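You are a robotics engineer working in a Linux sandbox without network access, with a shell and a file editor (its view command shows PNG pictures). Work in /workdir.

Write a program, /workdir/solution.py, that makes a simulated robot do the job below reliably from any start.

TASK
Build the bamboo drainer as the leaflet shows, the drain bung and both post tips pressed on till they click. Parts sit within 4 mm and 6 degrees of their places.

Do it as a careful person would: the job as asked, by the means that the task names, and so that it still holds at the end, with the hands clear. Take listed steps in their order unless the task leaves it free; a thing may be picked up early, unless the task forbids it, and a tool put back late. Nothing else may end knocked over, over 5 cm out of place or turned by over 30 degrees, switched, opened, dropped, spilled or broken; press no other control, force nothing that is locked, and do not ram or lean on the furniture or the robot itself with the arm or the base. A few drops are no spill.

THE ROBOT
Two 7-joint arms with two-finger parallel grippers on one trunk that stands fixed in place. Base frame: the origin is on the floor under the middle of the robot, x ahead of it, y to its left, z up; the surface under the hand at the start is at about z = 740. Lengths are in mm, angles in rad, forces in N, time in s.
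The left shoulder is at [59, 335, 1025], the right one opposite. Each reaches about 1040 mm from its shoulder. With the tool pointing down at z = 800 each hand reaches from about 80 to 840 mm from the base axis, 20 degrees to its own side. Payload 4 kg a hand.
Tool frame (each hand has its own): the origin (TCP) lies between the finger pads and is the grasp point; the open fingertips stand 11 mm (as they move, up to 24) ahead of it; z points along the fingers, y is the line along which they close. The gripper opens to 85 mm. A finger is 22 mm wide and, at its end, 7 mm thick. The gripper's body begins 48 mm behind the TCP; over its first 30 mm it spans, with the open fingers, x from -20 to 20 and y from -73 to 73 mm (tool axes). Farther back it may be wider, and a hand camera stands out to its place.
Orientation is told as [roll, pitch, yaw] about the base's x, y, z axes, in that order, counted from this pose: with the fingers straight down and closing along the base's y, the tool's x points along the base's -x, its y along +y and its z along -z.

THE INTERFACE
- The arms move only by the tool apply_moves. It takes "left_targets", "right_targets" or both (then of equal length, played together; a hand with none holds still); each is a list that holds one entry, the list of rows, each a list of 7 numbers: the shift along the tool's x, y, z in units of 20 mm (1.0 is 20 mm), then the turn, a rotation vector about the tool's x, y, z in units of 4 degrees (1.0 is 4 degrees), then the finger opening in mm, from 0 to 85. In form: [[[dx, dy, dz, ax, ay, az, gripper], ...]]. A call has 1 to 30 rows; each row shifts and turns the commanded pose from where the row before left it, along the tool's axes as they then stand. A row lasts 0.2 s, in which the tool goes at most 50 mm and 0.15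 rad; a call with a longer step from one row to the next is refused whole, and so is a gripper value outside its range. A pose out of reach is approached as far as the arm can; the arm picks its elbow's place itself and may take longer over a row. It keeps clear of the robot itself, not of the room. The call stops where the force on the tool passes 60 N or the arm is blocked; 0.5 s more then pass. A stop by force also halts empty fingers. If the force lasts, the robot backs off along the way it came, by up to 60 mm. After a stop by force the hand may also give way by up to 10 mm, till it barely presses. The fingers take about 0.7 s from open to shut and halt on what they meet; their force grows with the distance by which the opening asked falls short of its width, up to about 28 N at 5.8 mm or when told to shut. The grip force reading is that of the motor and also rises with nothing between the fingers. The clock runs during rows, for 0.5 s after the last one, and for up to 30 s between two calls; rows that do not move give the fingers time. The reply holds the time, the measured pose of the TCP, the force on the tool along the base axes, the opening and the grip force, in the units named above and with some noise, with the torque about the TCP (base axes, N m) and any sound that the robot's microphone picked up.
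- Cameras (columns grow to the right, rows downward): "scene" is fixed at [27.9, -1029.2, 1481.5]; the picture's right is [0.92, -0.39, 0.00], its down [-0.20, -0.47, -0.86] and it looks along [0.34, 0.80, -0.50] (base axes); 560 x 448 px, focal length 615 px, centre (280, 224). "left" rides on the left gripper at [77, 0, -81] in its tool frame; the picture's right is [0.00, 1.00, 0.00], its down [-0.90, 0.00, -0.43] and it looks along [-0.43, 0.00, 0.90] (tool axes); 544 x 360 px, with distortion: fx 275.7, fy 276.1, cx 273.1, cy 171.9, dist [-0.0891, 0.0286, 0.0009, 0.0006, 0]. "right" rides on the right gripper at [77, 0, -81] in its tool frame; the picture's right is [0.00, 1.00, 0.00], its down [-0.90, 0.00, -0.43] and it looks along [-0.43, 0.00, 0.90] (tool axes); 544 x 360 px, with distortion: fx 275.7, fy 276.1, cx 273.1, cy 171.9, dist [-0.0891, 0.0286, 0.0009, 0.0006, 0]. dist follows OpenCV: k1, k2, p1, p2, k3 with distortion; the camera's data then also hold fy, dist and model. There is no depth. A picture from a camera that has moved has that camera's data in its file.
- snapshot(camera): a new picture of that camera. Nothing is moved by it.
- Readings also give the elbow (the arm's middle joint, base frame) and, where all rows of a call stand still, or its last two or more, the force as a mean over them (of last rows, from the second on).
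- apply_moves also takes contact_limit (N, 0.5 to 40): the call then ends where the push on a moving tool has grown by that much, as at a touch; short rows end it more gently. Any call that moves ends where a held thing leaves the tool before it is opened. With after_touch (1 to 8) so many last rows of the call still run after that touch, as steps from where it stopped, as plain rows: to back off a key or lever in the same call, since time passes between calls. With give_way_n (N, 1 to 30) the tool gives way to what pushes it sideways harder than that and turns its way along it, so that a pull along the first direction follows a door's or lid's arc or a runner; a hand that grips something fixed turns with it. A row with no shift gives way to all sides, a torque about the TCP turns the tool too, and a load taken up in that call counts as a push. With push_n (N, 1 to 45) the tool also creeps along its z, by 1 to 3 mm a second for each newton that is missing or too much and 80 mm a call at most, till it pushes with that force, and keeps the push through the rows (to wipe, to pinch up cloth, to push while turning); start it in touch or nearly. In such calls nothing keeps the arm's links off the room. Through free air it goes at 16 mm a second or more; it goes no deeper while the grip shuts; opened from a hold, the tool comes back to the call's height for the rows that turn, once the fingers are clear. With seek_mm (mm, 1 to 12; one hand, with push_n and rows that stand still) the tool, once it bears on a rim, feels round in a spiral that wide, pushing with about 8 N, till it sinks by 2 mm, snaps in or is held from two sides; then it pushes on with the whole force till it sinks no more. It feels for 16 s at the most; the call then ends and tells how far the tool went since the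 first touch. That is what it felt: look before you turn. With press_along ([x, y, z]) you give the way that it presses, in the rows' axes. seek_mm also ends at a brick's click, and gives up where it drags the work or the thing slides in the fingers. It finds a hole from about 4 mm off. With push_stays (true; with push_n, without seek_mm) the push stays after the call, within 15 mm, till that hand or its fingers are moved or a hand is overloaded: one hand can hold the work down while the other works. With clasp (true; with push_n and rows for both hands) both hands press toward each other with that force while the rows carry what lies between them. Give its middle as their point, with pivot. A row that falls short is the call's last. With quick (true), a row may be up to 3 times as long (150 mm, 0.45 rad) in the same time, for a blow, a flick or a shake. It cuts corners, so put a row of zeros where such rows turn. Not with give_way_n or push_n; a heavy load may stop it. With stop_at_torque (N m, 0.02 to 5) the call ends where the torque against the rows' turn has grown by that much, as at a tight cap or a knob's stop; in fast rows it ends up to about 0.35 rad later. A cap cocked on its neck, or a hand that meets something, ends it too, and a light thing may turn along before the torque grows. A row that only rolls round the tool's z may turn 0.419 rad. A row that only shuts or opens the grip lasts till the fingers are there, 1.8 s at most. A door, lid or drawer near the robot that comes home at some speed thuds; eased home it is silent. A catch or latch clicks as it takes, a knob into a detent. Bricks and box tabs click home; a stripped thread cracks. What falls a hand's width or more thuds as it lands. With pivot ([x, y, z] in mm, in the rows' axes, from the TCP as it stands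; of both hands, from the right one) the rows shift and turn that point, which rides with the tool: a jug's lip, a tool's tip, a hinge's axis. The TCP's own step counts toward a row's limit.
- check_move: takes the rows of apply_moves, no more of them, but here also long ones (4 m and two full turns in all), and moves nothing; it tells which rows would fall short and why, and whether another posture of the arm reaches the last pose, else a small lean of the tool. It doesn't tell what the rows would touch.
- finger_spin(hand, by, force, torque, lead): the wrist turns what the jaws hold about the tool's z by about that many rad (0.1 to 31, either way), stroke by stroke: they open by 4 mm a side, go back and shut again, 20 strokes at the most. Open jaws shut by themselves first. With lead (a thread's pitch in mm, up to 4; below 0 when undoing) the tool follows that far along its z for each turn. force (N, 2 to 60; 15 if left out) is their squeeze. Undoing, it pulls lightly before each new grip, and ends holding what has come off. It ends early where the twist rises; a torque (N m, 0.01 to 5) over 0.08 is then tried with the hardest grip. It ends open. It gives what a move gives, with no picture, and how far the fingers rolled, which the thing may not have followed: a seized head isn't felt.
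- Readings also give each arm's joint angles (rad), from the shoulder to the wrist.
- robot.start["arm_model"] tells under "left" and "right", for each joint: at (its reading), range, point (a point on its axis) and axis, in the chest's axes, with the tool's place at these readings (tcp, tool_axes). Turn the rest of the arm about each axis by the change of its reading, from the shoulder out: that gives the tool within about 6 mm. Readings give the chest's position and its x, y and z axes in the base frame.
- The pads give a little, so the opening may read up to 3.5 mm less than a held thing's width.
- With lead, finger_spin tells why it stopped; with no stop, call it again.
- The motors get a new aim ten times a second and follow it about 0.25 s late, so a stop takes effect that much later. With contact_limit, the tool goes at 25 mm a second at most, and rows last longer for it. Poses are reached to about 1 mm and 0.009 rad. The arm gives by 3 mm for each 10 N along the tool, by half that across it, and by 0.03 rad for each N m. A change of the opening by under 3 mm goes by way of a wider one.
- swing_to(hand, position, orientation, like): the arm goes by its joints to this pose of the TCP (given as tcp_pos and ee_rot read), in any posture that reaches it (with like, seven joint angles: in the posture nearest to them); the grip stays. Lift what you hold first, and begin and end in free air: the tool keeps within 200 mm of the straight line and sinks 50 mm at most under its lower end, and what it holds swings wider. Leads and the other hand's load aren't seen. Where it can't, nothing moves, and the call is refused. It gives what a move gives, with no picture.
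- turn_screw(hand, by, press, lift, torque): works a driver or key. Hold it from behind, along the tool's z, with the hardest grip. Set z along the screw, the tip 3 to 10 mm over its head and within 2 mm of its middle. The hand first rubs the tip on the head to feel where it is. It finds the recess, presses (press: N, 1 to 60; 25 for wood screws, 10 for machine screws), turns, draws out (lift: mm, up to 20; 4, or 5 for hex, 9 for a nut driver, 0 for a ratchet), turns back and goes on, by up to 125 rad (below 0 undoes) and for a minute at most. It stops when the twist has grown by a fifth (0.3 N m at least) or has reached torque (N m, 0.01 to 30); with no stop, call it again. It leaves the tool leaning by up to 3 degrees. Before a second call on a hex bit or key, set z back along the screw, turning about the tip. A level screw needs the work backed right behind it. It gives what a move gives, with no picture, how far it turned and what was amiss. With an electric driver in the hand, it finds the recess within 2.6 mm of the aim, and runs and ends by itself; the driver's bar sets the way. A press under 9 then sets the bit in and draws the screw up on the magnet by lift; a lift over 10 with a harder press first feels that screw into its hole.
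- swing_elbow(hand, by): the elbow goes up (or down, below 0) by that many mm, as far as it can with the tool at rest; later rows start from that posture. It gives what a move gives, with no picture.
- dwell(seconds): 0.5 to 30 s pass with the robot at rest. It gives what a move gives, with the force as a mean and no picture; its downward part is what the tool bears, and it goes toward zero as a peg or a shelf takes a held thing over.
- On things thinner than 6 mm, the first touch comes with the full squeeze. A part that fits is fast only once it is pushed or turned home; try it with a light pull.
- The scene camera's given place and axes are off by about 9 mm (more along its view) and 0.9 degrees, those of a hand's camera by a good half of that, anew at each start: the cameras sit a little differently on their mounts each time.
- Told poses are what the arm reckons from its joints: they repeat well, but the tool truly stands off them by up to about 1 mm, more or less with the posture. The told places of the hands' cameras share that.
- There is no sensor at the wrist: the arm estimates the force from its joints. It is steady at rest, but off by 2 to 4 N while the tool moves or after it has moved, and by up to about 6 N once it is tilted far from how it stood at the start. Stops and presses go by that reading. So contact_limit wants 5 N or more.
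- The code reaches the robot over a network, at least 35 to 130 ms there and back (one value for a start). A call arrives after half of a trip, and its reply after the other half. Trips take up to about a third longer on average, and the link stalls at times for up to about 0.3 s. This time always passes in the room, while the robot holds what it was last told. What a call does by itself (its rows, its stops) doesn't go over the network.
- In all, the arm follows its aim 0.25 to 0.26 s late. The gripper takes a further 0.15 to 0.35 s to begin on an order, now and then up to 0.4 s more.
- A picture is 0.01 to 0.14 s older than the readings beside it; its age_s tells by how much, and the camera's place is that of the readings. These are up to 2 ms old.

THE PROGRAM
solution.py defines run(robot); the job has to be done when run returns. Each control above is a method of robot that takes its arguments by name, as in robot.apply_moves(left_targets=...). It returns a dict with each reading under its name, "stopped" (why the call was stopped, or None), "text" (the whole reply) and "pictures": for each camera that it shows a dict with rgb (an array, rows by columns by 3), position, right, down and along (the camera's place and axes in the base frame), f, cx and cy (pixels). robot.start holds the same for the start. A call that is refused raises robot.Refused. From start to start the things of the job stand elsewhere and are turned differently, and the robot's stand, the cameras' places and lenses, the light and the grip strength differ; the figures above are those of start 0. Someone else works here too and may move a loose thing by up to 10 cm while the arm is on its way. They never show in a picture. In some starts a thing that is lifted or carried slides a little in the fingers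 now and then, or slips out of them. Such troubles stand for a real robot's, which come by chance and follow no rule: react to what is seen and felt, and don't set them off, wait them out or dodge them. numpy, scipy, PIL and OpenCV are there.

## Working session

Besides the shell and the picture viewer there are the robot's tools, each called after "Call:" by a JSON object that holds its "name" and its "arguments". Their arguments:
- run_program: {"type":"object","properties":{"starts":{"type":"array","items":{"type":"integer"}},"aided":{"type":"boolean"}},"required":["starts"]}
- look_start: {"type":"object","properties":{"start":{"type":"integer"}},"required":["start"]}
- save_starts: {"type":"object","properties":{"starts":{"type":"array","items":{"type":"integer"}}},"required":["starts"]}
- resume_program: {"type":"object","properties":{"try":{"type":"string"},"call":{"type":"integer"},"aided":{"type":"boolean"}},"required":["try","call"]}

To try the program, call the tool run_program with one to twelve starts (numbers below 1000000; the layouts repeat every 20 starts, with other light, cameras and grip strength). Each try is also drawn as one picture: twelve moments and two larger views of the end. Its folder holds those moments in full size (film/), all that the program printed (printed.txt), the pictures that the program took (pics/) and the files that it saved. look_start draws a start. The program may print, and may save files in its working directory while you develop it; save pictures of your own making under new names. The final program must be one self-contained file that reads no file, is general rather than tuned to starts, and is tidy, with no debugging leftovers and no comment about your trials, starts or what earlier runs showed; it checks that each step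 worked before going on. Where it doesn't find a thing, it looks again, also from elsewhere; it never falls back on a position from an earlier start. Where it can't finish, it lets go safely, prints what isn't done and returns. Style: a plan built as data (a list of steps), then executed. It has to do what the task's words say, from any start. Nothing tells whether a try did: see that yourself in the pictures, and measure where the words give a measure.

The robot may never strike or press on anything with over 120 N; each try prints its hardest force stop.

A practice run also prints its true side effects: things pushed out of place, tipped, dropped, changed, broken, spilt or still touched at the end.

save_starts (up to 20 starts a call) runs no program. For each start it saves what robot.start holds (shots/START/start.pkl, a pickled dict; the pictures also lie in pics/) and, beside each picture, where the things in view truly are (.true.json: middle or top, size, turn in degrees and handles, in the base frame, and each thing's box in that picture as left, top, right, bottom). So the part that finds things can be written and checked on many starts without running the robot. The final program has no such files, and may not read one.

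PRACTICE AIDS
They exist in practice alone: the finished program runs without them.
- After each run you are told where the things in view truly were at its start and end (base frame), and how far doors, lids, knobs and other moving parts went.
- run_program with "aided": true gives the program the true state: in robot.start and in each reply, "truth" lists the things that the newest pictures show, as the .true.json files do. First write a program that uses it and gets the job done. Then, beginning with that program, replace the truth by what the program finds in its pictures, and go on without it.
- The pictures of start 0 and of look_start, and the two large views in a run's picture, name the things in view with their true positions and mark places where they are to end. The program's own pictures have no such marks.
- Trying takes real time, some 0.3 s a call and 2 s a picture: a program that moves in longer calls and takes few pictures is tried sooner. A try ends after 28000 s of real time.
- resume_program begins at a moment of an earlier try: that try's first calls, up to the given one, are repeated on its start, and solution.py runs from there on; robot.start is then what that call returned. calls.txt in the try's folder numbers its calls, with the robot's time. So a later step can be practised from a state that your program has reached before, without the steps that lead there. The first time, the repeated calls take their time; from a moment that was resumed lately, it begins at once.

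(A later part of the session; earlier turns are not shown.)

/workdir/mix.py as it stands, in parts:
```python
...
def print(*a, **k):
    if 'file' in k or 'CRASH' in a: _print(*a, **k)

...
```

Call:
{"name": "run_program", "arguments": {"starts": [44,45,46,47,48,49,50,51,52,53,54,55]}}

```text
start 44: the program ran to its end; ended at 730 s after 415 calls; force stops 0; side effects: none; picture: runs/034_start44/film.png
truly, at the start (base frame, mm): drainer base middle [541.0, 56.0, 753.0], turned -91.0 degrees; bamboo rail middle [355.0, 36.0, 751.0], turned -89.0 degrees; bamboo rail middle [473.0, 348.0, 751.0], turned 2.0 degrees; bamboo peg middle [465.0, 293.0, 790.0], turned -91.0 degrees; bamboo peg middle [507.0, 293.0, 790.0], turned -91.0 degrees; bamboo peg middle [549.0, 292.0, 790.0], turned -91.0 degrees; bamboo peg middle [591.0, 291.0, 790.0], turned -91.0 degrees; bamboo peg middle [633.0, 290.0, 790.0], turned -91.0 degrees; bamboo peg middle [464.0, 249.0, 790.0], turned -91.0 degrees; bamboo peg middle [506.0, 249.0, 790.0], turned -91.0 degrees; bamboo peg middle [548.0, 248.0, 790.0], turned -91.0 degrees; bamboo peg middle [590.0, 247.0, 790.0], turned -91.0 degrees; bamboo peg middle [632.0, 246.0, 790.0], turned -91.0 degrees; glass post middle [675.0, 289.0, 807.0], turned -91.0 degrees; glass post middle [674.0, 245.0, 807.0], turned -91.0 degrees; cutlery cup middle [665.0, -172.0, 784.0], turned -134.0 degrees
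truly, at the end (base frame, mm): drainer base middle [541.0, 57.0, 753.0], turned -91.0 degrees; bamboo rail middle [597.0, 91.0, 756.0], turned -91.0 degrees; bamboo rail middle [487.0, 94.0, 756.0], turned -90.0 degrees; bamboo peg middle [487.0, 93.0, 790.0], turned -78.0 degrees; bamboo peg middle [486.0, 54.0, 790.0], turned -46.0 degrees; bamboo peg middle [487.0, 133.0, 790.0], turned -79.0 degrees; bamboo peg middle [599.0, 171.0, 790.0], turned -49.0 degrees; bamboo peg middle [487.0, 174.0, 790.0], turned -31.0 degrees; bamboo peg middle [486.0, 13.0, 790.0], turned -124.0 degrees; bamboo peg middle [598.0, 131.0, 790.0], turned -16.0 degrees; bamboo peg middle [597.0, 91.0, 790.0], turned -31.0 degrees; bamboo peg middle [595.0, 12.0, 790.0], turned -60.0 degrees; bamboo peg middle [596.0, 51.0, 790.0], turned -31.0 degrees; glass post middle [471.0, -50.0, 807.0], turned -136.0 degrees; glass post middle [527.0, -51.0, 807.0], turned -136.0 degrees; cutlery cup middle [596.0, -51.0, 789.0], turned -123.0 degrees

start 45: the program ran to its end; ended at 705 s after 399 calls; force stops 0; side effects: none; picture: runs/034_start45/film.png
truly, at the start (base frame, mm): drainer base middle [553.0, -18.0, 753.0], turned -90.0 degrees; bamboo rail middle [361.0, 84.0, 751.0], turned -78.0 degrees; bamboo rail middle [423.0, -5.0, 751.0], turned -90.0 degrees; bamboo peg middle [366.0, 284.0, 790.0], turned -94.0 degrees; bamboo peg middle [407.0, 282.0, 790.0], turned -94.0 degrees; bamboo peg middle [449.0, 279.0, 790.0], turned -94.0 degrees; bamboo peg middle [491.0, 277.0, 790.0], turned -94.0 degrees; bamboo peg middle [533.0, 274.0, 790.0], turned -94.0 degrees; bamboo peg middle [363.0, 240.0, 790.0], turned -94.0 degrees; bamboo peg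 middle [405.0, 238.0, 790.0], turned -94.0 degrees; bamboo peg middle [447.0, 235.0, 790.0], turned -94.0 degrees; bamboo peg middle [489.0, 233.0, 790.0], turned -94.0 degrees; bamboo peg middle [530.0, 230.0, 790.0], turned -94.0 degrees; glass post middle [575.0, 271.0, 807.0], turned -94.0 degrees; glass post middle [572.0, 227.0, 807.0], turned -94.0 degrees; cutlery cup middle [778.0, -214.0, 784.0], turned 145.0 degrees
truly, at the end (base frame, mm): drainer base middle [554.0, -18.0, 753.0], turned -90.0 degrees; bamboo rail middle [499.0, 17.0, 756.0], turned -90.0 degrees; bamboo rail middle [609.0, 17.0, 756.0], turned -90.0 degrees; bamboo peg middle [500.0, 97.0, 790.0], turned -75.0 degrees; bamboo peg middle [499.0, 57.0, 790.0], turned -46.0 degrees; bamboo peg middle [499.0, 17.0, 790.0], turned -45.0 degrees; bamboo peg middle [610.0, 97.0, 790.0], turned -46.0 degrees; bamboo peg middle [609.0, 17.0, 790.0], turned -27.0 degrees; bamboo peg middle [499.0, -23.0, 790.0], turned -76.0 degrees; bamboo peg middle [499.0, -63.0, 790.0], turned -67.0 degrees; bamboo peg middle [609.0, 57.0, 790.0], turned -15.0 degrees; bamboo peg middle [608.0, -23.0, 790.0], turned -32.0 degrees; bamboo peg middle [608.0, -63.0, 790.0], turned -90.0 degrees; glass post middle [485.0, -125.0, 807.0], turned -135.0 degrees; glass post middle [541.0, -126.0, 807.0], turned -136.0 degrees; cutlery cup middle [609.0, -125.0, 789.0], turned 111.0 degrees

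start 46: the program ran to its end; ended at 705 s after 403 calls; force stops 0; side effects: none; picture: runs/034_start46/film.png
truly, at the start (base frame, mm): drainer base middle [478.0, 1.0, 753.0], turned -88.0 degrees; bamboo rail middle [256.0, 0.0, 751.0], turned -86.0 degrees; bamboo rail middle [320.0, 53.0, 751.0], turned -100.0 degrees; bamboo peg middle [320.0, 241.0, 790.0], turned -86.0 degrees; bamboo peg middle [362.0, 244.0, 790.0], turned -86.0 degrees; bamboo peg middle [404.0, 247.0, 790.0], turned -86.0 degrees; bamboo peg middle [446.0, 250.0, 790.0], turned -86.0 degrees; bamboo peg middle [488.0, 253.0, 790.0], turned -86.0 degrees; bamboo peg middle [323.0, 197.0, 790.0], turned -86.0 degrees; bamboo peg middle [365.0, 200.0, 790.0], turned -86.0 degrees; bamboo peg middle [407.0, 203.0, 790.0], turned -86.0 degrees; bamboo peg middle [449.0, 206.0, 790.0], turned -86.0 degrees; bamboo peg middle [491.0, 209.0, 790.0], turned -86.0 degrees; glass post middle [530.0, 256.0, 807.0], turned -86.0 degrees; glass post middle [533.0, 212.0, 807.0], turned -86.0 degrees; cutlery cup middle [534.0, -226.0, 784.0], turned -88.0 degrees
truly, at the end (base frame, mm): drainer base middle [477.0, 2.0, 753.0], turned -88.0 degrees; bamboo rail middle [420.0, 34.0, 756.0], turned -88.0 degrees; bamboo rail middle [530.0, 39.0, 756.0], turned -88.0 degrees; bamboo peg middle [417.0, 114.0, 790.0], turned -43.0 degrees; bamboo peg middle [419.0, 74.0, 790.0], turned -57.0 degrees; bamboo peg middle [420.0, 34.0, 790.0], turned -43.0 degrees; bamboo peg middle [527.0, 119.0, 790.0], turned -42.0 degrees; bamboo peg middle [528.0, 79.0, 790.0], turned -12.0 degrees; bamboo peg middle [422.0, -6.0, 790.0], turned -88.0 degrees; bamboo peg middle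 [424.0, -46.0, 790.0], turned -74.0 degrees; bamboo peg middle [530.0, 39.0, 790.0], turned -13.0 degrees; bamboo peg middle [532.0, -1.0, 790.0], turned -12.0 degrees; bamboo peg middle [533.0, -41.0, 790.0], turned -73.0 degrees; glass post middle [413.0, -109.0, 807.0], turned -133.0 degrees; glass post middle [469.0, -107.0, 807.0], turned -132.0 degrees; cutlery cup middle [537.0, -103.0, 789.0], turned -82.0 degrees

start 47: the program ran to its end; ended at 755 s after 409 calls; force stops 0; side effects: none; picture: runs/034_start47/film.png
truly, at the start (base frame, mm): drainer base middle [479.0, -65.0, 753.0], turned -90.0 degrees; bamboo rail middle [251.0, -56.0, 751.0], turned -83.0 degrees; bamboo rail middle [330.0, -39.0, 751.0], turned -100.0 degrees; bamboo peg middle [262.0, 236.0, 790.0], turned -104.0 degrees; bamboo peg middle [302.0, 226.0, 790.0], turned -104.0 degrees; bamboo peg middle [343.0, 216.0, 790.0], turned -104.0 degrees; bamboo peg middle [384.0, 206.0, 790.0], turned -104.0 degrees; bamboo peg middle [425.0, 196.0, 790.0], turned -104.0 degrees; bamboo peg middle [251.0, 193.0, 790.0], turned -104.0 degrees; bamboo peg middle [292.0, 183.0, 790.0], turned -104.0 degrees; bamboo peg middle [333.0, 173.0, 790.0], turned -104.0 degrees; bamboo peg middle [374.0, 163.0, 790.0], turned -104.0 degrees; bamboo peg middle [415.0, 154.0, 790.0], turned -104.0 degrees; glass post middle [466.0, 186.0, 807.0], turned -104.0 degrees; glass post middle [455.0, 144.0, 807.0], turned -104.0 degrees; cutlery cup middle [565.0, -286.0, 784.0], turned 52.0 degrees
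truly, at the end (base frame, mm): drainer base middle [480.0, -66.0, 753.0], turned -90.0 degrees; bamboo rail middle [425.0, -31.0, 756.0], turned -89.0 degrees; bamboo rail middle [535.0, -31.0, 756.0], turned -90.0 degrees; bamboo peg middle [423.0, 49.0, 790.0], turned -43.0 degrees; bamboo peg middle [424.0, 9.0, 790.0], turned -57.0 degrees; bamboo peg middle [425.0, -71.0, 790.0], turned -50.0 degrees; bamboo peg middle [535.0, 9.0, 790.0], turned -46.0 degrees; bamboo peg middle [535.0, -31.0, 790.0], turned -168.0 degrees; bamboo peg middle [425.0, -31.0, 790.0], turned 136.0 degrees; bamboo peg middle [425.0, -111.0, 790.0], turned -78.0 degrees; bamboo peg middle [535.0, 49.0, 790.0], turned -29.0 degrees; bamboo peg middle [535.0, -71.0, 790.0], turned -146.0 degrees; bamboo peg middle [536.0, -111.0, 790.0], turned -124.0 degrees; glass post middle [413.0, -175.0, 807.0], turned -148.0 degrees; glass post middle [468.0, -174.0, 807.0], turned -135.0 degrees; cutlery cup middle [537.0, -174.0, 789.0], turned 57.0 degrees
cup: the part slipped out of the fingers

start 48: the program ran to its end; ended at 806 s after 437 calls; force stops 0; side effects: none; picture: runs/034_start48/film.png
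truly, at the start (base frame, mm): drainer base middle [533.0, 89.0, 753.0], turned -91.0 degrees; bamboo rail middle [319.0, 111.0, 751.0], turned -88.0 degrees; bamboo rail middle [366.0, 103.0, 751.0], turned -89.0 degrees; bamboo peg middle [313.0, 325.0, 790.0], turned -73.0 degrees; bamboo peg middle [354.0, 338.0, 790.0], turned -73.0 degrees; bamboo peg middle [394.0, 350.0, 790.0], turned -73.0 degrees; bamboo peg middle [434.0, 362.0, 790.0], turned -73.0 degrees; bamboo peg middle [474.0, 374.0, 790.0], turned -73.0 degrees; bamboo peg middle [326.0, 283.0, 790.0], turned -73.0 degrees; bamboo peg middle [366.0, 296.0, 790.0], turned -73.0 degrees; bamboo peg middle [407.0, 308.0, 790.0], turned -73.0 degrees; bamboo peg middle [447.0, 320.0, 790.0], turned -73.0 degrees; bamboo peg middle [487.0, 332.0, 790.0], turned -73.0 degrees; glass post middle [514.0, 387.0, 807.0], turned -73.0 degrees; glass post middle [527.0, 344.0, 807.0], turned -73.0 degrees; cutlery cup middle [548.0, -158.0, 784.0], turned 28.0 degrees
truly, at the end (base frame, mm): drainer base middle [533.0, 87.0, 753.0], turned -91.0 degrees; bamboo rail middle [479.0, 124.0, 756.0], turned -91.0 degrees; bamboo rail middle [589.0, 121.0, 756.0], turned -92.0 degrees; bamboo peg middle [480.0, 204.0, 790.0], turned -61.0 degrees; bamboo peg middle [480.0, 163.0, 790.0], turned -47.0 degrees; bamboo peg middle [479.0, 123.0, 790.0], turned -46.0 degrees; bamboo peg middle [591.0, 201.0, 790.0], turned -46.0 degrees; bamboo peg middle [590.0, 161.0, 790.0], turned -31.0 degrees; bamboo peg middle [478.0, 83.0, 790.0], turned -65.0 degrees; bamboo peg middle [477.0, 43.0, 790.0], turned -60.0 degrees; bamboo peg middle [589.0, 121.0, 790.0], turned -13.0 degrees; bamboo peg middle [588.0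, 81.0, 790.0], turned -54.0 degrees; bamboo peg middle [587.0, 41.0, 790.0], turned -58.0 degrees; glass post middle [462.0, -19.0, 807.0], turned -121.0 degrees; glass post middle [519.0, -21.0, 807.0], turned -121.0 degrees; cutlery cup middle [587.0, -22.0, 789.0], turned 32.0 degrees
drain bung: the part slipped out of the fingers
peg 2 of the other rail: the part slipped out of the fingers

start 49: the program ran to its end; ended at 689 s after 401 calls; force stops 0; side effects: none; picture: runs/034_start49/film.png
truly, at the start (base frame, mm): drainer base middle [501.0, 8.0, 753.0], turned -92.0 degrees; bamboo rail middle [260.0, 44.0, 751.0], turned 88.0 degrees; bamboo rail middle [326.0, 52.0, 751.0], turned -83.0 degrees; bamboo peg middle [303.0, 261.0, 790.0], turned -84.0 degrees; bamboo peg middle [345.0, 266.0, 790.0], turned -84.0 degrees; bamboo peg middle [387.0, 270.0, 790.0], turned -84.0 degrees; bamboo peg middle [429.0, 275.0, 790.0], turned -84.0 degrees; bamboo peg middle [470.0, 279.0, 790.0], turned -84.0 degrees; bamboo peg middle [308.0, 218.0, 790.0], turned -84.0 degrees; bamboo peg middle [350.0, 222.0, 790.0], turned -84.0 degrees; bamboo peg middle [391.0, 227.0, 790.0], turned -84.0 degrees; bamboo peg middle [433.0, 231.0, 790.0], turned -84.0 degrees; bamboo peg middle [475.0, 235.0, 790.0], turned -84.0 degrees; glass post middle [512.0, 284.0, 807.0], turned -84.0 degrees; glass post middle [517.0, 240.0, 807.0], turned -84.0 degrees; cutlery cup middle [444.0, -196.0, 784.0], turned -5.0 degrees
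truly, at the end (base frame, mm): drainer base middle [501.0, 8.0, 753.0], turned -92.0 degrees; bamboo rail middle [447.0, 45.0, 756.0], turned 88.0 degrees; bamboo rail middle [557.0, 40.0, 756.0], turned -92.0 degrees; bamboo peg middle [451.0, 125.0, 790.0], turned -63.0 degrees; bamboo peg middle [449.0, 86.0, 790.0], turned -50.0 degrees; bamboo peg middle [447.0, 46.0, 790.0], turned -61.0 degrees; bamboo peg middle [560.0, 121.0, 790.0], turned -50.0 degrees; bamboo peg middle [559.0, 80.0, 790.0], turned -33.0 degrees; bamboo peg middle [446.0, 6.0, 790.0], turned -77.0 degrees; bamboo peg middle [444.0, -34.0, 790.0], turned -79.0 degrees; bamboo peg middle [557.0, 40.0, 790.0], turned -33.0 degrees; bamboo peg middle [556.0, 0.0, 790.0], turned -33.0 degrees; bamboo peg middle [554.0, -39.0, 790.0], turned -62.0 degrees; glass post middle [428.0, -97.0, 807.0], turned -123.0 degrees; glass post middle [484.0, -99.0, 807.0], turned -137.0 degrees; cutlery cup middle [552.0, -102.0, 789.0], turned 5.0 degrees

start 50: the program ran to its end; ended at 917 s after 452 calls; force stops 0; side effects: none; picture: runs/034_start50/film.png
truly, at the start (base frame, mm): drainer base middle [526.0, -111.0, 753.0], turned -99.0 degrees; bamboo rail middle [302.0, -18.0, 751.0], turned -101.0 degrees; bamboo rail middle [367.0, -148.0, 751.0], turned -86.0 degrees; bamboo peg middle [335.0, 174.0, 790.0], turned -87.0 degrees; bamboo peg middle [377.0, 176.0, 790.0], turned -87.0 degrees; bamboo peg middle [419.0, 178.0, 790.0], turned -87.0 degrees; bamboo peg middle [461.0, 180.0, 790.0], turned -87.0 degrees; bamboo peg middle [503.0, 182.0, 790.0], turned -87.0 degrees; bamboo peg middle [337.0, 130.0, 790.0], turned -87.0 degrees; bamboo peg middle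 [379.0, 132.0, 790.0], turned -87.0 degrees; bamboo peg middle [421.0, 134.0, 790.0], turned -87.0 degrees; bamboo peg middle [463.0, 136.0, 790.0], turned -87.0 degrees; bamboo peg middle [505.0, 138.0, 790.0], turned -87.0 degrees; glass post middle [545.0, 184.0, 807.0], turned -87.0 degrees; glass post middle [547.0, 140.0, 807.0], turned -87.0 degrees; cutlery cup middle [600.0, -361.0, 784.0], turned 127.0 degrees
truly, at the end (base frame, mm): drainer base middle [527.0, -111.0, 753.0], turned -99.0 degrees; bamboo rail middle [478.0, -69.0, 756.0], turned -99.0 degrees; bamboo rail middle [587.0, -85.0, 756.0], turned -99.0 degrees; bamboo peg middle [491.0, 10.0, 790.0], turned -53.0 degrees; bamboo peg middle [485.0, -29.0, 790.0], turned -72.0 degrees; bamboo peg middle [478.0, -69.0, 790.0], turned -67.0 degrees; bamboo peg middle [600.0, -7.0, 790.0], turned -55.0 degrees; bamboo peg middle [593.0, -46.0, 790.0], turned -38.0 degrees; bamboo peg middle [472.0, -108.0, 790.0], turned -23.0 degrees; bamboo peg middle [466.0, -148.0, 790.0], turned -84.0 degrees; bamboo peg middle [587.0, -85.0, 790.0], turned -159.0 degrees; bamboo peg middle [580.0, -125.0, 790.0], turned -159.0 degrees; bamboo peg middle [574.0, -164.0, 790.0], turned -130.0 degrees; glass post middle [444.0, -208.0, 807.0], turned -128.0 degrees; glass post middle [500.0, -216.0, 807.0], turned -144.0 degrees; cutlery cup middle [567.0, -226.0, 789.0], turned 140.0 degrees
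cup-side rail: the part slipped out of the fingers

start 51: the program ran to its end; ended at 726 s after 400 calls; force stops 0; side effects: none; picture: runs/034_start51/film.png
truly, at the start (base frame, mm): drainer base middle [481.0, 88.0, 753.0], turned -90.0 degrees; bamboo rail middle [252.0, 153.0, 751.0], turned -97.0 degrees; bamboo rail middle [314.0, 23.0, 751.0], turned 89.0 degrees; bamboo peg middle [273.0, 380.0, 790.0], turned -91.0 degrees; bamboo peg middle [315.0, 379.0, 790.0], turned -91.0 degrees; bamboo peg middle [357.0, 379.0, 790.0], turned -91.0 degrees; bamboo peg middle [399.0, 378.0, 790.0], turned -91.0 degrees; bamboo peg middle [441.0, 377.0, 790.0], turned -91.0 degrees; bamboo peg middle [273.0, 336.0, 790.0], turned -91.0 degrees; bamboo peg middle [315.0, 335.0, 790.0], turned -91.0 degrees; bamboo peg middle [357.0, 335.0, 790.0], turned -91.0 degrees; bamboo peg middle [399.0, 334.0, 790.0], turned -91.0 degrees; bamboo peg middle [441.0, 333.0, 790.0], turned -91.0 degrees; glass post middle [483.0, 377.0, 807.0], turned -91.0 degrees; glass post middle [483.0, 333.0, 807.0], turned -91.0 degrees; cutlery cup middle [476.0, -119.0, 784.0], turned -72.0 degrees
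truly, at the end (base frame, mm): drainer base middle [481.0, 88.0, 753.0], turned -90.0 degrees; bamboo rail middle [426.0, 123.0, 756.0], turned -89.0 degrees; bamboo rail middle [536.0, 123.0, 756.0], turned 90.0 degrees; bamboo peg middle [425.0, 203.0, 790.0], turned -62.0 degrees; bamboo peg middle [425.0, 163.0, 790.0], turned -61.0 degrees; bamboo peg middle [426.0, 123.0, 790.0], turned -47.0 degrees; bamboo peg middle [536.0, 202.0, 790.0], turned -60.0 degrees; bamboo peg middle [536.0, 123.0, 790.0], turned 151.0 degrees; bamboo peg middle [426.0, 83.0, 790.0], turned -45.0 degrees; bamboo peg middle [427.0, 43.0, 790.0], turned -166.0 degrees; bamboo peg middle [536.0, 162.0, 790.0], turned -120.0 degrees; bamboo peg middle [536.0, 83.0, 790.0], turned -120.0 degrees; bamboo peg middle [536.0, 43.0, 790.0], turned -76.0 degrees; glass post middle [414.0, -20.0, 807.0], turned -135.0 degrees; glass post middle [470.0, -20.0, 807.0], turned -136.0 degrees; cutlery cup middle [537.0, -20.0, 789.0], turned -45.0 degrees

start 52: the program ran to its end; ended at 786 s after 432 calls; force stops 0; side effects: none; picture: runs/034_start52/film.png
truly, at the start (base frame, mm): drainer base middle [454.0, 9.0, 753.0], turned -89.0 degrees; bamboo rail middle [243.0, -65.0, 751.0], turned 97.0 degrees; bamboo rail middle [296.0, 52.0, 751.0], turned -90.0 degrees; bamboo peg middle [250.0, 249.0, 790.0], turned -91.0 degrees; bamboo peg middle [292.0, 248.0, 790.0], turned -91.0 degrees; bamboo peg middle [334.0, 247.0, 790.0], turned -91.0 degrees; bamboo peg middle [376.0, 247.0, 790.0], turned -91.0 degrees; bamboo peg middle [418.0, 246.0, 790.0], turned -91.0 degrees; bamboo peg middle [249.0, 205.0, 790.0], turned -91.0 degrees; bamboo peg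 middle [291.0, 204.0, 790.0], turned -91.0 degrees; bamboo peg middle [333.0, 203.0, 790.0], turned -91.0 degrees; bamboo peg middle [375.0, 203.0, 790.0], turned -91.0 degrees; bamboo peg middle [417.0, 202.0, 790.0], turned -91.0 degrees; glass post middle [460.0, 245.0, 807.0], turned -91.0 degrees; glass post middle [459.0, 201.0, 807.0], turned -91.0 degrees; cutlery cup middle [484.0, -213.0, 784.0], turned 137.0 degrees
truly, at the end (base frame, mm): drainer base middle [454.0, 12.0, 753.0], turned -88.0 degrees; bamboo rail middle [398.0, 46.0, 756.0], turned 91.0 degrees; bamboo rail middle [508.0, 48.0, 756.0], turned -88.0 degrees; bamboo peg middle [396.0, 126.0, 790.0], turned -43.0 degrees; bamboo peg middle [397.0, 86.0, 790.0], turned -72.0 degrees; bamboo peg middle [398.0, 46.0, 790.0], turned -44.0 degrees; bamboo peg middle [507.0, 88.0, 790.0], turned -58.0 degrees; bamboo peg middle [508.0, 48.0, 790.0], turned -13.0 degrees; bamboo peg middle [399.0, 5.0, 790.0], turned -167.0 degrees; bamboo peg middle [400.0, -35.0, 790.0], turned -77.0 degrees; bamboo peg middle [506.0, 128.0, 790.0], turned -45.0 degrees; bamboo peg middle [510.0, 8.0, 790.0], turned -30.0 degrees; bamboo peg middle [511.0, -32.0, 790.0], turned -68.0 degrees; glass post middle [389.0, -98.0, 807.0], turned -134.0 degrees; glass post middle [445.0, -96.0, 807.0], turned -133.0 degrees; cutlery cup middle [513.0, -94.0, 789.0], turned 158.0 degrees

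start 53: the program ran to its end; ended at 783 s after 417 calls; force stops 0; side effects: none; picture: runs/034_start53/film.png
truly, at the start (base frame, mm): drainer base middle [488.0, 106.0, 753.0], turned -86.0 degrees; bamboo rail middle [243.0, 220.0, 751.0], turned -98.0 degrees; bamboo rail middle [322.0, -8.0, 751.0], turned -84.0 degrees; bamboo peg middle [355.0, 347.0, 790.0], turned -84.0 degrees; bamboo peg middle [397.0, 351.0, 790.0], turned -84.0 degrees; bamboo peg middle [439.0, 355.0, 790.0], turned -84.0 degrees; bamboo peg middle [481.0, 360.0, 790.0], turned -84.0 degrees; bamboo peg middle [522.0, 364.0, 790.0], turned -84.0 degrees; bamboo peg middle [360.0, 303.0, 790.0], turned -84.0 degrees; bamboo peg middle [401.0, 307.0, 790.0], turned -84.0 degrees; bamboo peg middle [443.0, 312.0, 790.0], turned -84.0 degrees; bamboo peg middle [485.0, 316.0, 790.0], turned -84.0 degrees; bamboo peg middle [527.0, 320.0, 790.0], turned -84.0 degrees; glass post middle [564.0, 368.0, 807.0], turned -84.0 degrees; glass post middle [569.0, 324.0, 807.0], turned -84.0 degrees; cutlery cup middle [597.0, -147.0, 784.0], turned 55.0 degrees
truly, at the end (base frame, mm): drainer base middle [488.0, 108.0, 753.0], turned -87.0 degrees; bamboo rail middle [431.0, 139.0, 756.0], turned -86.0 degrees; bamboo rail middle [541.0, 145.0, 756.0], turned -87.0 degrees; bamboo peg middle [426.0, 219.0, 790.0], turned -87.0 degrees; bamboo peg middle [432.0, 139.0, 790.0], turned -42.0 degrees; bamboo peg middle [429.0, 179.0, 790.0], turned -72.0 degrees; bamboo peg middle [538.0, 225.0, 790.0], turned -57.0 degrees; bamboo peg middle [539.0, 185.0, 790.0], turned 168.0 degrees; bamboo peg middle [434.0, 99.0, 790.0], turned -73.0 degrees; bamboo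 peg middle [436.0, 59.0, 790.0], turned -73.0 degrees; bamboo peg middle [541.0, 145.0, 790.0], turned -42.0 degrees; bamboo peg middle [544.0, 106.0, 790.0], turned -8.0 degrees; bamboo peg middle [545.0, 66.0, 790.0], turned -53.0 degrees; glass post middle [426.0, -4.0, 807.0], turned -132.0 degrees; glass post middle [482.0, -1.0, 807.0], turned -131.0 degrees; cutlery cup middle [550.0, 3.0, 789.0], turned 59.0 degrees

start 54: the program ran to its end; ended at 715 s after 397 calls; force stops 0; side effects: none; picture: runs/034_start54/film.png
truly, at the start (base frame, mm): drainer base middle [460.0, -40.0, 753.0], turned -92.0 degrees; bamboo rail middle [238.0, 6.0, 751.0], turned -95.0 degrees; bamboo rail middle [298.0, 0.0, 751.0], turned -90.0 degrees; bamboo peg middle [324.0, 233.0, 790.0], turned -90.0 degrees; bamboo peg middle [366.0, 233.0, 790.0], turned -90.0 degrees; bamboo peg middle [408.0, 233.0, 790.0], turned -90.0 degrees; bamboo peg middle [450.0, 233.0, 790.0], turned -90.0 degrees; bamboo peg middle [492.0, 233.0, 790.0], turned -90.0 degrees; bamboo peg middle [324.0, 189.0, 790.0], turned -90.0 degrees; bamboo peg middle [366.0, 189.0, 790.0], turned -90.0 degrees; bamboo peg middle [408.0, 189.0, 790.0], turned -90.0 degrees; bamboo peg middle [450.0, 189.0, 790.0], turned -90.0 degrees; bamboo peg middle [492.0, 189.0, 790.0], turned -90.0 degrees; glass post middle [534.0, 233.0, 807.0], turned -90.0 degrees; glass post middle [534.0, 189.0, 807.0], turned -90.0 degrees; cutlery cup middle [588.0, -263.0, 784.0], turned -35.0 degrees
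truly, at the end (base frame, mm): drainer base middle [461.0, -40.0, 753.0], turned -92.0 degrees; bamboo rail middle [407.0, -3.0, 756.0], turned -93.0 degrees; bamboo rail middle [517.0, -8.0, 756.0], turned -93.0 degrees; bamboo peg middle [411.0, 77.0, 790.0], turned -70.0 degrees; bamboo peg middle [409.0, 37.0, 790.0], turned -47.0 degrees; bamboo peg middle [407.0, -3.0, 790.0], turned -60.0 degrees; bamboo peg middle [521.0, 72.0, 790.0], turned -62.0 degrees; bamboo peg middle [519.0, 32.0, 790.0], turned -16.0 degrees; bamboo peg middle [406.0, -43.0, 790.0], turned -79.0 degrees; bamboo peg middle [404.0, -83.0, 790.0], turned -81.0 degrees; bamboo peg middle [517.0, -8.0, 790.0], turned -33.0 degrees; bamboo peg middle [516.0, -48.0, 790.0], turned -17.0 degrees; bamboo peg middle [514.0, -88.0, 790.0], turned -94.0 degrees; glass post middle [389.0, -146.0, 807.0], turned -138.0 degrees; glass post middle [445.0, -148.0, 807.0], turned -138.0 degrees; cutlery cup middle [513.0, -150.0, 789.0], turned -36.0 degrees

start 55: the program ran to its end; ended at 741 s after 400 calls; force stops 0; side effects: none; picture: runs/034_start55/film.png
truly, at the start (base frame, mm): drainer base middle [458.0, 102.0, 753.0], turned -92.0 degrees; bamboo rail middle [256.0, 83.0, 751.0], turned -90.0 degrees; bamboo rail middle [307.0, 102.0, 751.0], turned -92.0 degrees; bamboo peg middle [261.0, 341.0, 790.0], turned -86.0 degrees; bamboo peg middle [303.0, 345.0, 790.0], turned -86.0 degrees; bamboo peg middle [345.0, 348.0, 790.0], turned -86.0 degrees; bamboo peg middle [387.0, 351.0, 790.0], turned -86.0 degrees; bamboo peg middle [429.0, 355.0, 790.0], turned -86.0 degrees; bamboo peg middle [265.0, 298.0, 790.0], turned -86.0 degrees; bamboo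 peg middle [307.0, 301.0, 790.0], turned -86.0 degrees; bamboo peg middle [348.0, 304.0, 790.0], turned -86.0 degrees; bamboo peg middle [390.0, 307.0, 790.0], turned -86.0 degrees; bamboo peg middle [432.0, 311.0, 790.0], turned -86.0 degrees; glass post middle [471.0, 358.0, 807.0], turned -86.0 degrees; glass post middle [474.0, 314.0, 807.0], turned -86.0 degrees; cutlery cup middle [536.0, -121.0, 784.0], turned -50.0 degrees
truly, at the end (base frame, mm): drainer base middle [459.0, 103.0, 753.0], turned -92.0 degrees; bamboo rail middle [405.0, 140.0, 756.0], turned -92.0 degrees; bamboo rail middle [515.0, 136.0, 756.0], turned -92.0 degrees; bamboo peg middle [408.0, 220.0, 790.0], turned -35.0 degrees; bamboo peg middle [407.0, 180.0, 790.0], turned -76.0 degrees; bamboo peg middle [405.0, 140.0, 790.0], turned -48.0 degrees; bamboo peg middle [517.0, 215.0, 790.0], turned -47.0 degrees; bamboo peg middle [515.0, 136.0, 790.0], turned 163.0 degrees; bamboo peg middle [404.0, 100.0, 790.0], turned -31.0 degrees; bamboo peg middle [403.0, 60.0, 790.0], turned -61.0 degrees; bamboo peg middle [516.0, 176.0, 790.0], turned -17.0 degrees; bamboo peg middle [514.0, 96.0, 790.0], turned -33.0 degrees; bamboo peg middle [512.0, 56.0, 790.0], turned -63.0 degrees; glass post middle [388.0, -3.0, 807.0], turned -135.0 degrees; glass post middle [443.0, -5.0, 807.0], turned -136.0 degrees; cutlery cup middle [512.0, -7.0, 789.0], turned -26.0 degrees
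peg 5 of the other rail: the peg did not go in
```

```bash
cd /workdir && cp solution.py tmp/solution_final_034.py; ls runs/034_start48 runs/034_start48/film; cut -d' ' -f4- runs/034_start48/calls.txt | sort | uniq -c; ls runs/034_start48/pics | tail -4; cat runs/034_start48/pics/$(ls runs/034_start48/pics | grep json | tail -1) | head -c 600; python - <<'E'
from PIL import Image, ImageDraw
import glob
W=Image.new('RGB',(4*480,3*318))
for i,s in enumerate(range(44,56)):
    f=sorted(glob.glob(f'/workdir/runs/034_start{s}/pics/*.png'),key=lambda f:int(f.split('/')[-1].split('_')[0]))[-1]
    im=Image.open(f).convert('RGB').resize((480,318)); ImageDraw.Draw(im).text((5,5),str(s),fill='red',font_size=22); W.paste(im,(i%4*480,i//4*318))
W.save('/workdir/tmp/last034.png')
E
```

```text
runs/034_start48:
calls.txt
film
film.png
pics
printed.txt
solution.py

runs/034_start48/film:
00_0s.png
01_26s.png
02_54s.png
03_85s.png
04_144s.png
05_198s.png
06_254s.png
07_318s.png
08_410s.png
09_547s.png
10_678s.png
11_806s.png
    346 apply_moves
     91 snapshot
470_left.json
470_left.png
479_left.json
479_left.png
{"position": [387.7, -37.4, 1003.7], "right": [-0.2406, 0.9706, -0.0034], "down": [0.8763, 0.2188, 0.4293], "along": [0.4175, 0.1003, -0.9032], "f": 275.7, "cx": 273.1, "cy": 171.9, "fy": 276.1, "dist": [-0.0891, 0.0286, 0.0009, 0.0006, 0], "model": "radial", "age_s": 0.101}
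```

View /workdir/tmp/last034.png

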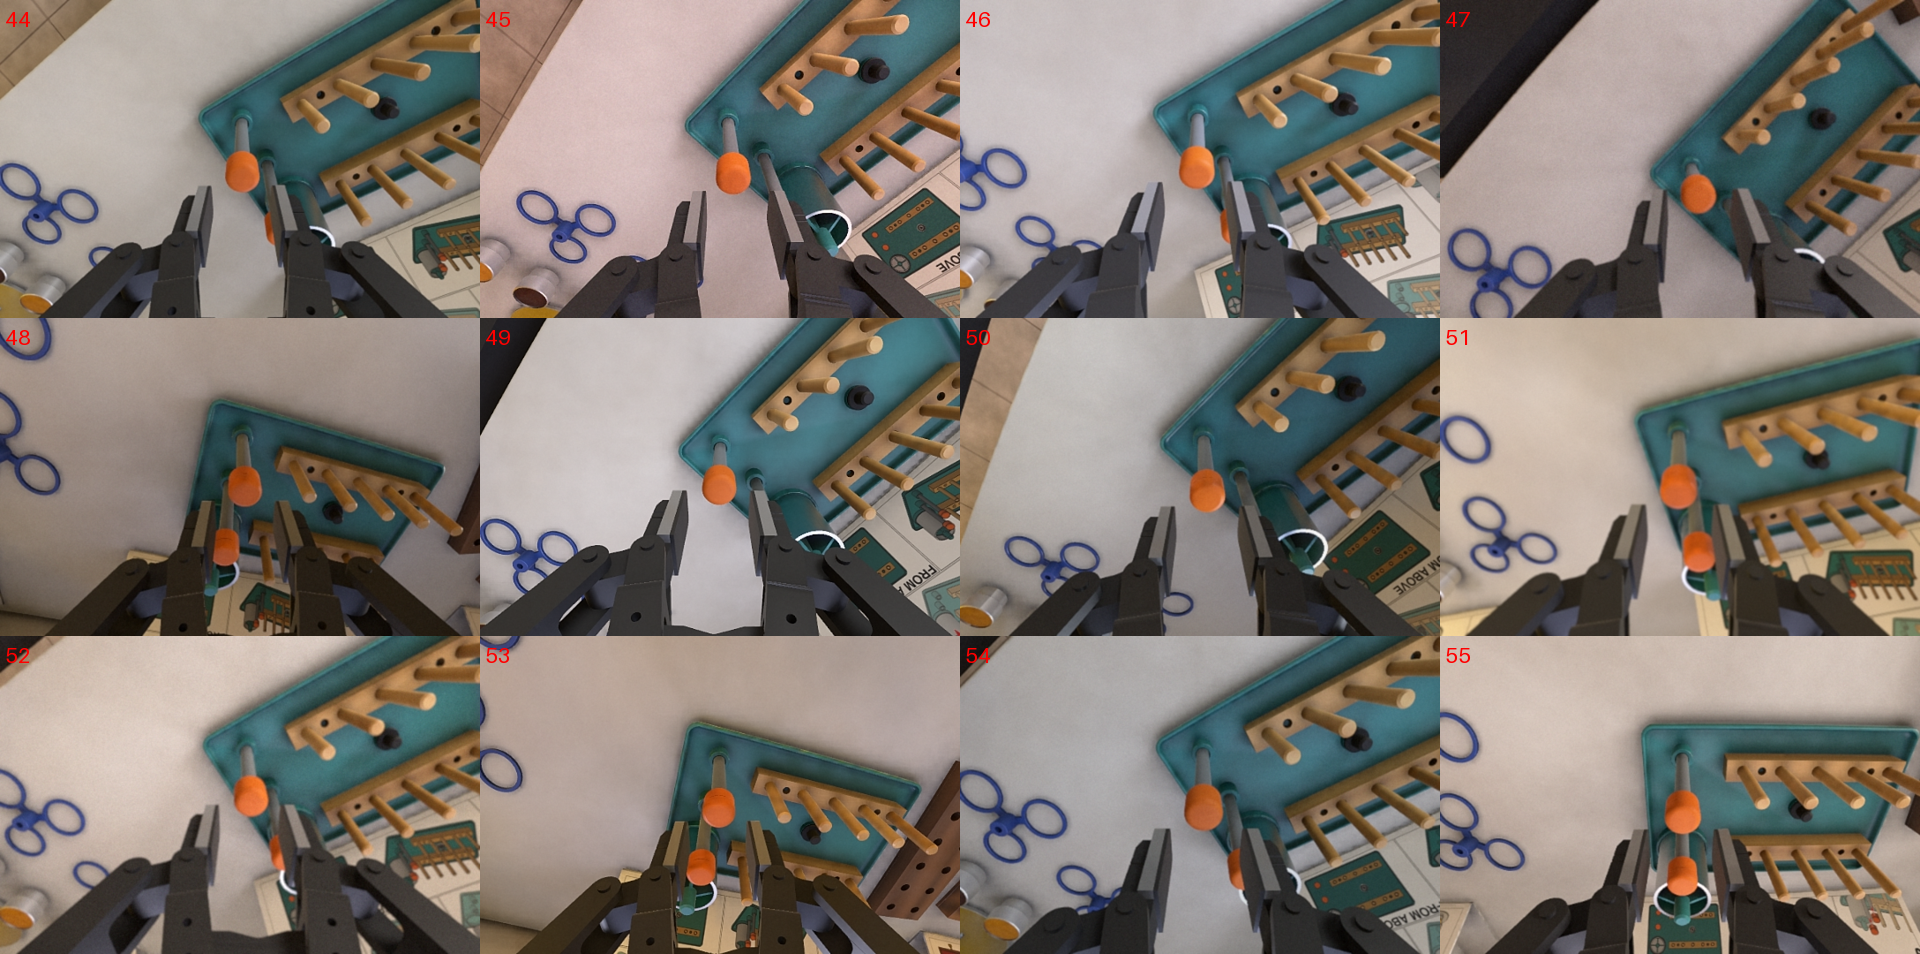

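```bash
cd /workdir && cmp solution.py tmp/solution_final_034.py && echo same && ls runs | tail -15 && ls runs/034_start44 runs/034_start44/film && wc -l solution.py
```

```text
same
032_start3
032_start9
033_start0
034_start44
034_start45
034_start46
034_start47
034_start48
034_start49
034_start50
034_start51
034_start52
034_start53
034_start54
034_start55
runs/034_start44:
calls.txt
film
film.png
pics
printed.txt
solution.py

runs/034_start44/film:
00_0s.png
01_23s.png
02_52s.png
03_77s.png
04_131s.png
05_179s.png
06_243s.png
07_306s.png
08_380s.png
09_472s.png
10_589s.png
11_730s.png
1845 solution.py
```

```bash
cd /workdir && python -c "
from PIL import Image
import glob
im=Image.open('runs/034_start44/film.png'); print(im.size)
im=Image.open(glob.glob('runs/034_start44/film/11_*.png')[0]); print(im.size)
"; cat runs/034_start44/printed.txt | tail -30
```

```text
(1280, 1000)
(640, 400)
```

View /workdir/runs/034_start44/film.png

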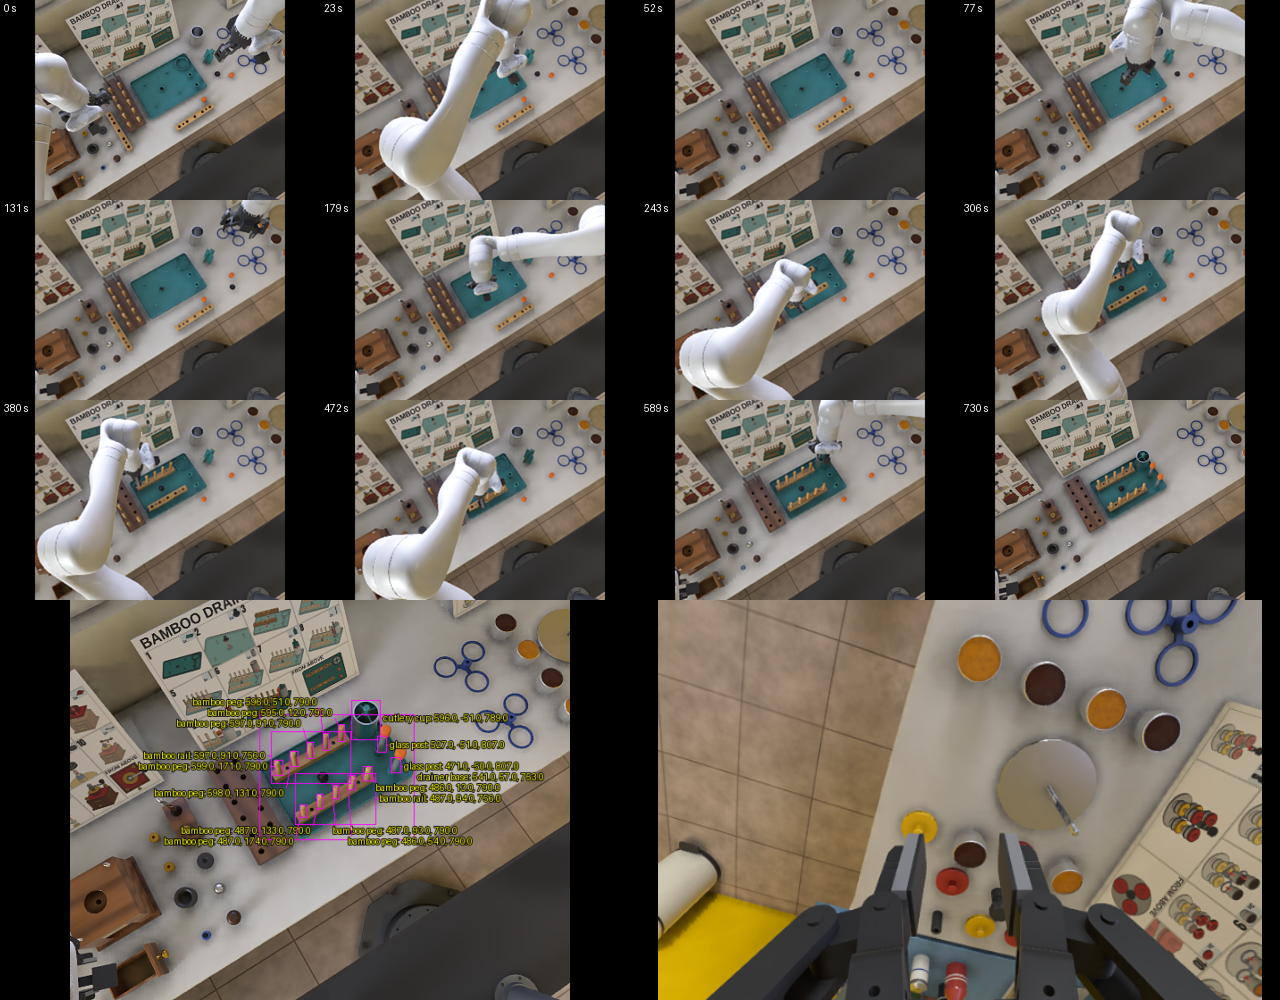

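```bash
cd /workdir && python -c "
from PIL import Image, ImageDraw
import glob, numpy as np, cv2
sheet=Image.new('RGB',(4*400,3*400))
for i,s in enumerate(range(44,56)):
    im=Image.open(sorted(glob.glob(f'runs/034_start{s}/film/11_*.png'))[0]).convert('RGB')
    a=np.array(im); h=cv2.cvtColor(a,cv2.COLOR_RGB2HSV)
    a0=np.array(Image.open(sorted(glob.glob(f'runs/034_start{s}/film/00_*.png'))[0]).convert('RGB'))
    c=im.crop((230,60,430,260)).resize((400,400),Image.LANCZOS)
    ImageDraw.Draw(c).text((4,4),str(s),fill=(255,0,0))
    sheet.paste(c,((i%4)*400,(i//4)*400))
sheet.save('tmp/end034.png')
"; for s in $(seq 44 55); do echo "== $s: $(cat runs/034_start$s/printed.txt | tr '\n' '|')"; done
```

```text
== 44: 
== 45: 
== 46: 
== 47: cup: the part slipped out of the fingers|
== 48: drain bung: the part slipped out of the fingers|peg 2 of the other rail: the part slipped out of the fingers|
== 49: 
== 50: cup-side rail: the part slipped out of the fingers|
== 51: 
== 52: 
== 53: 
== 54: 
== 55: peg 5 of the other rail: the peg did not go in|
```

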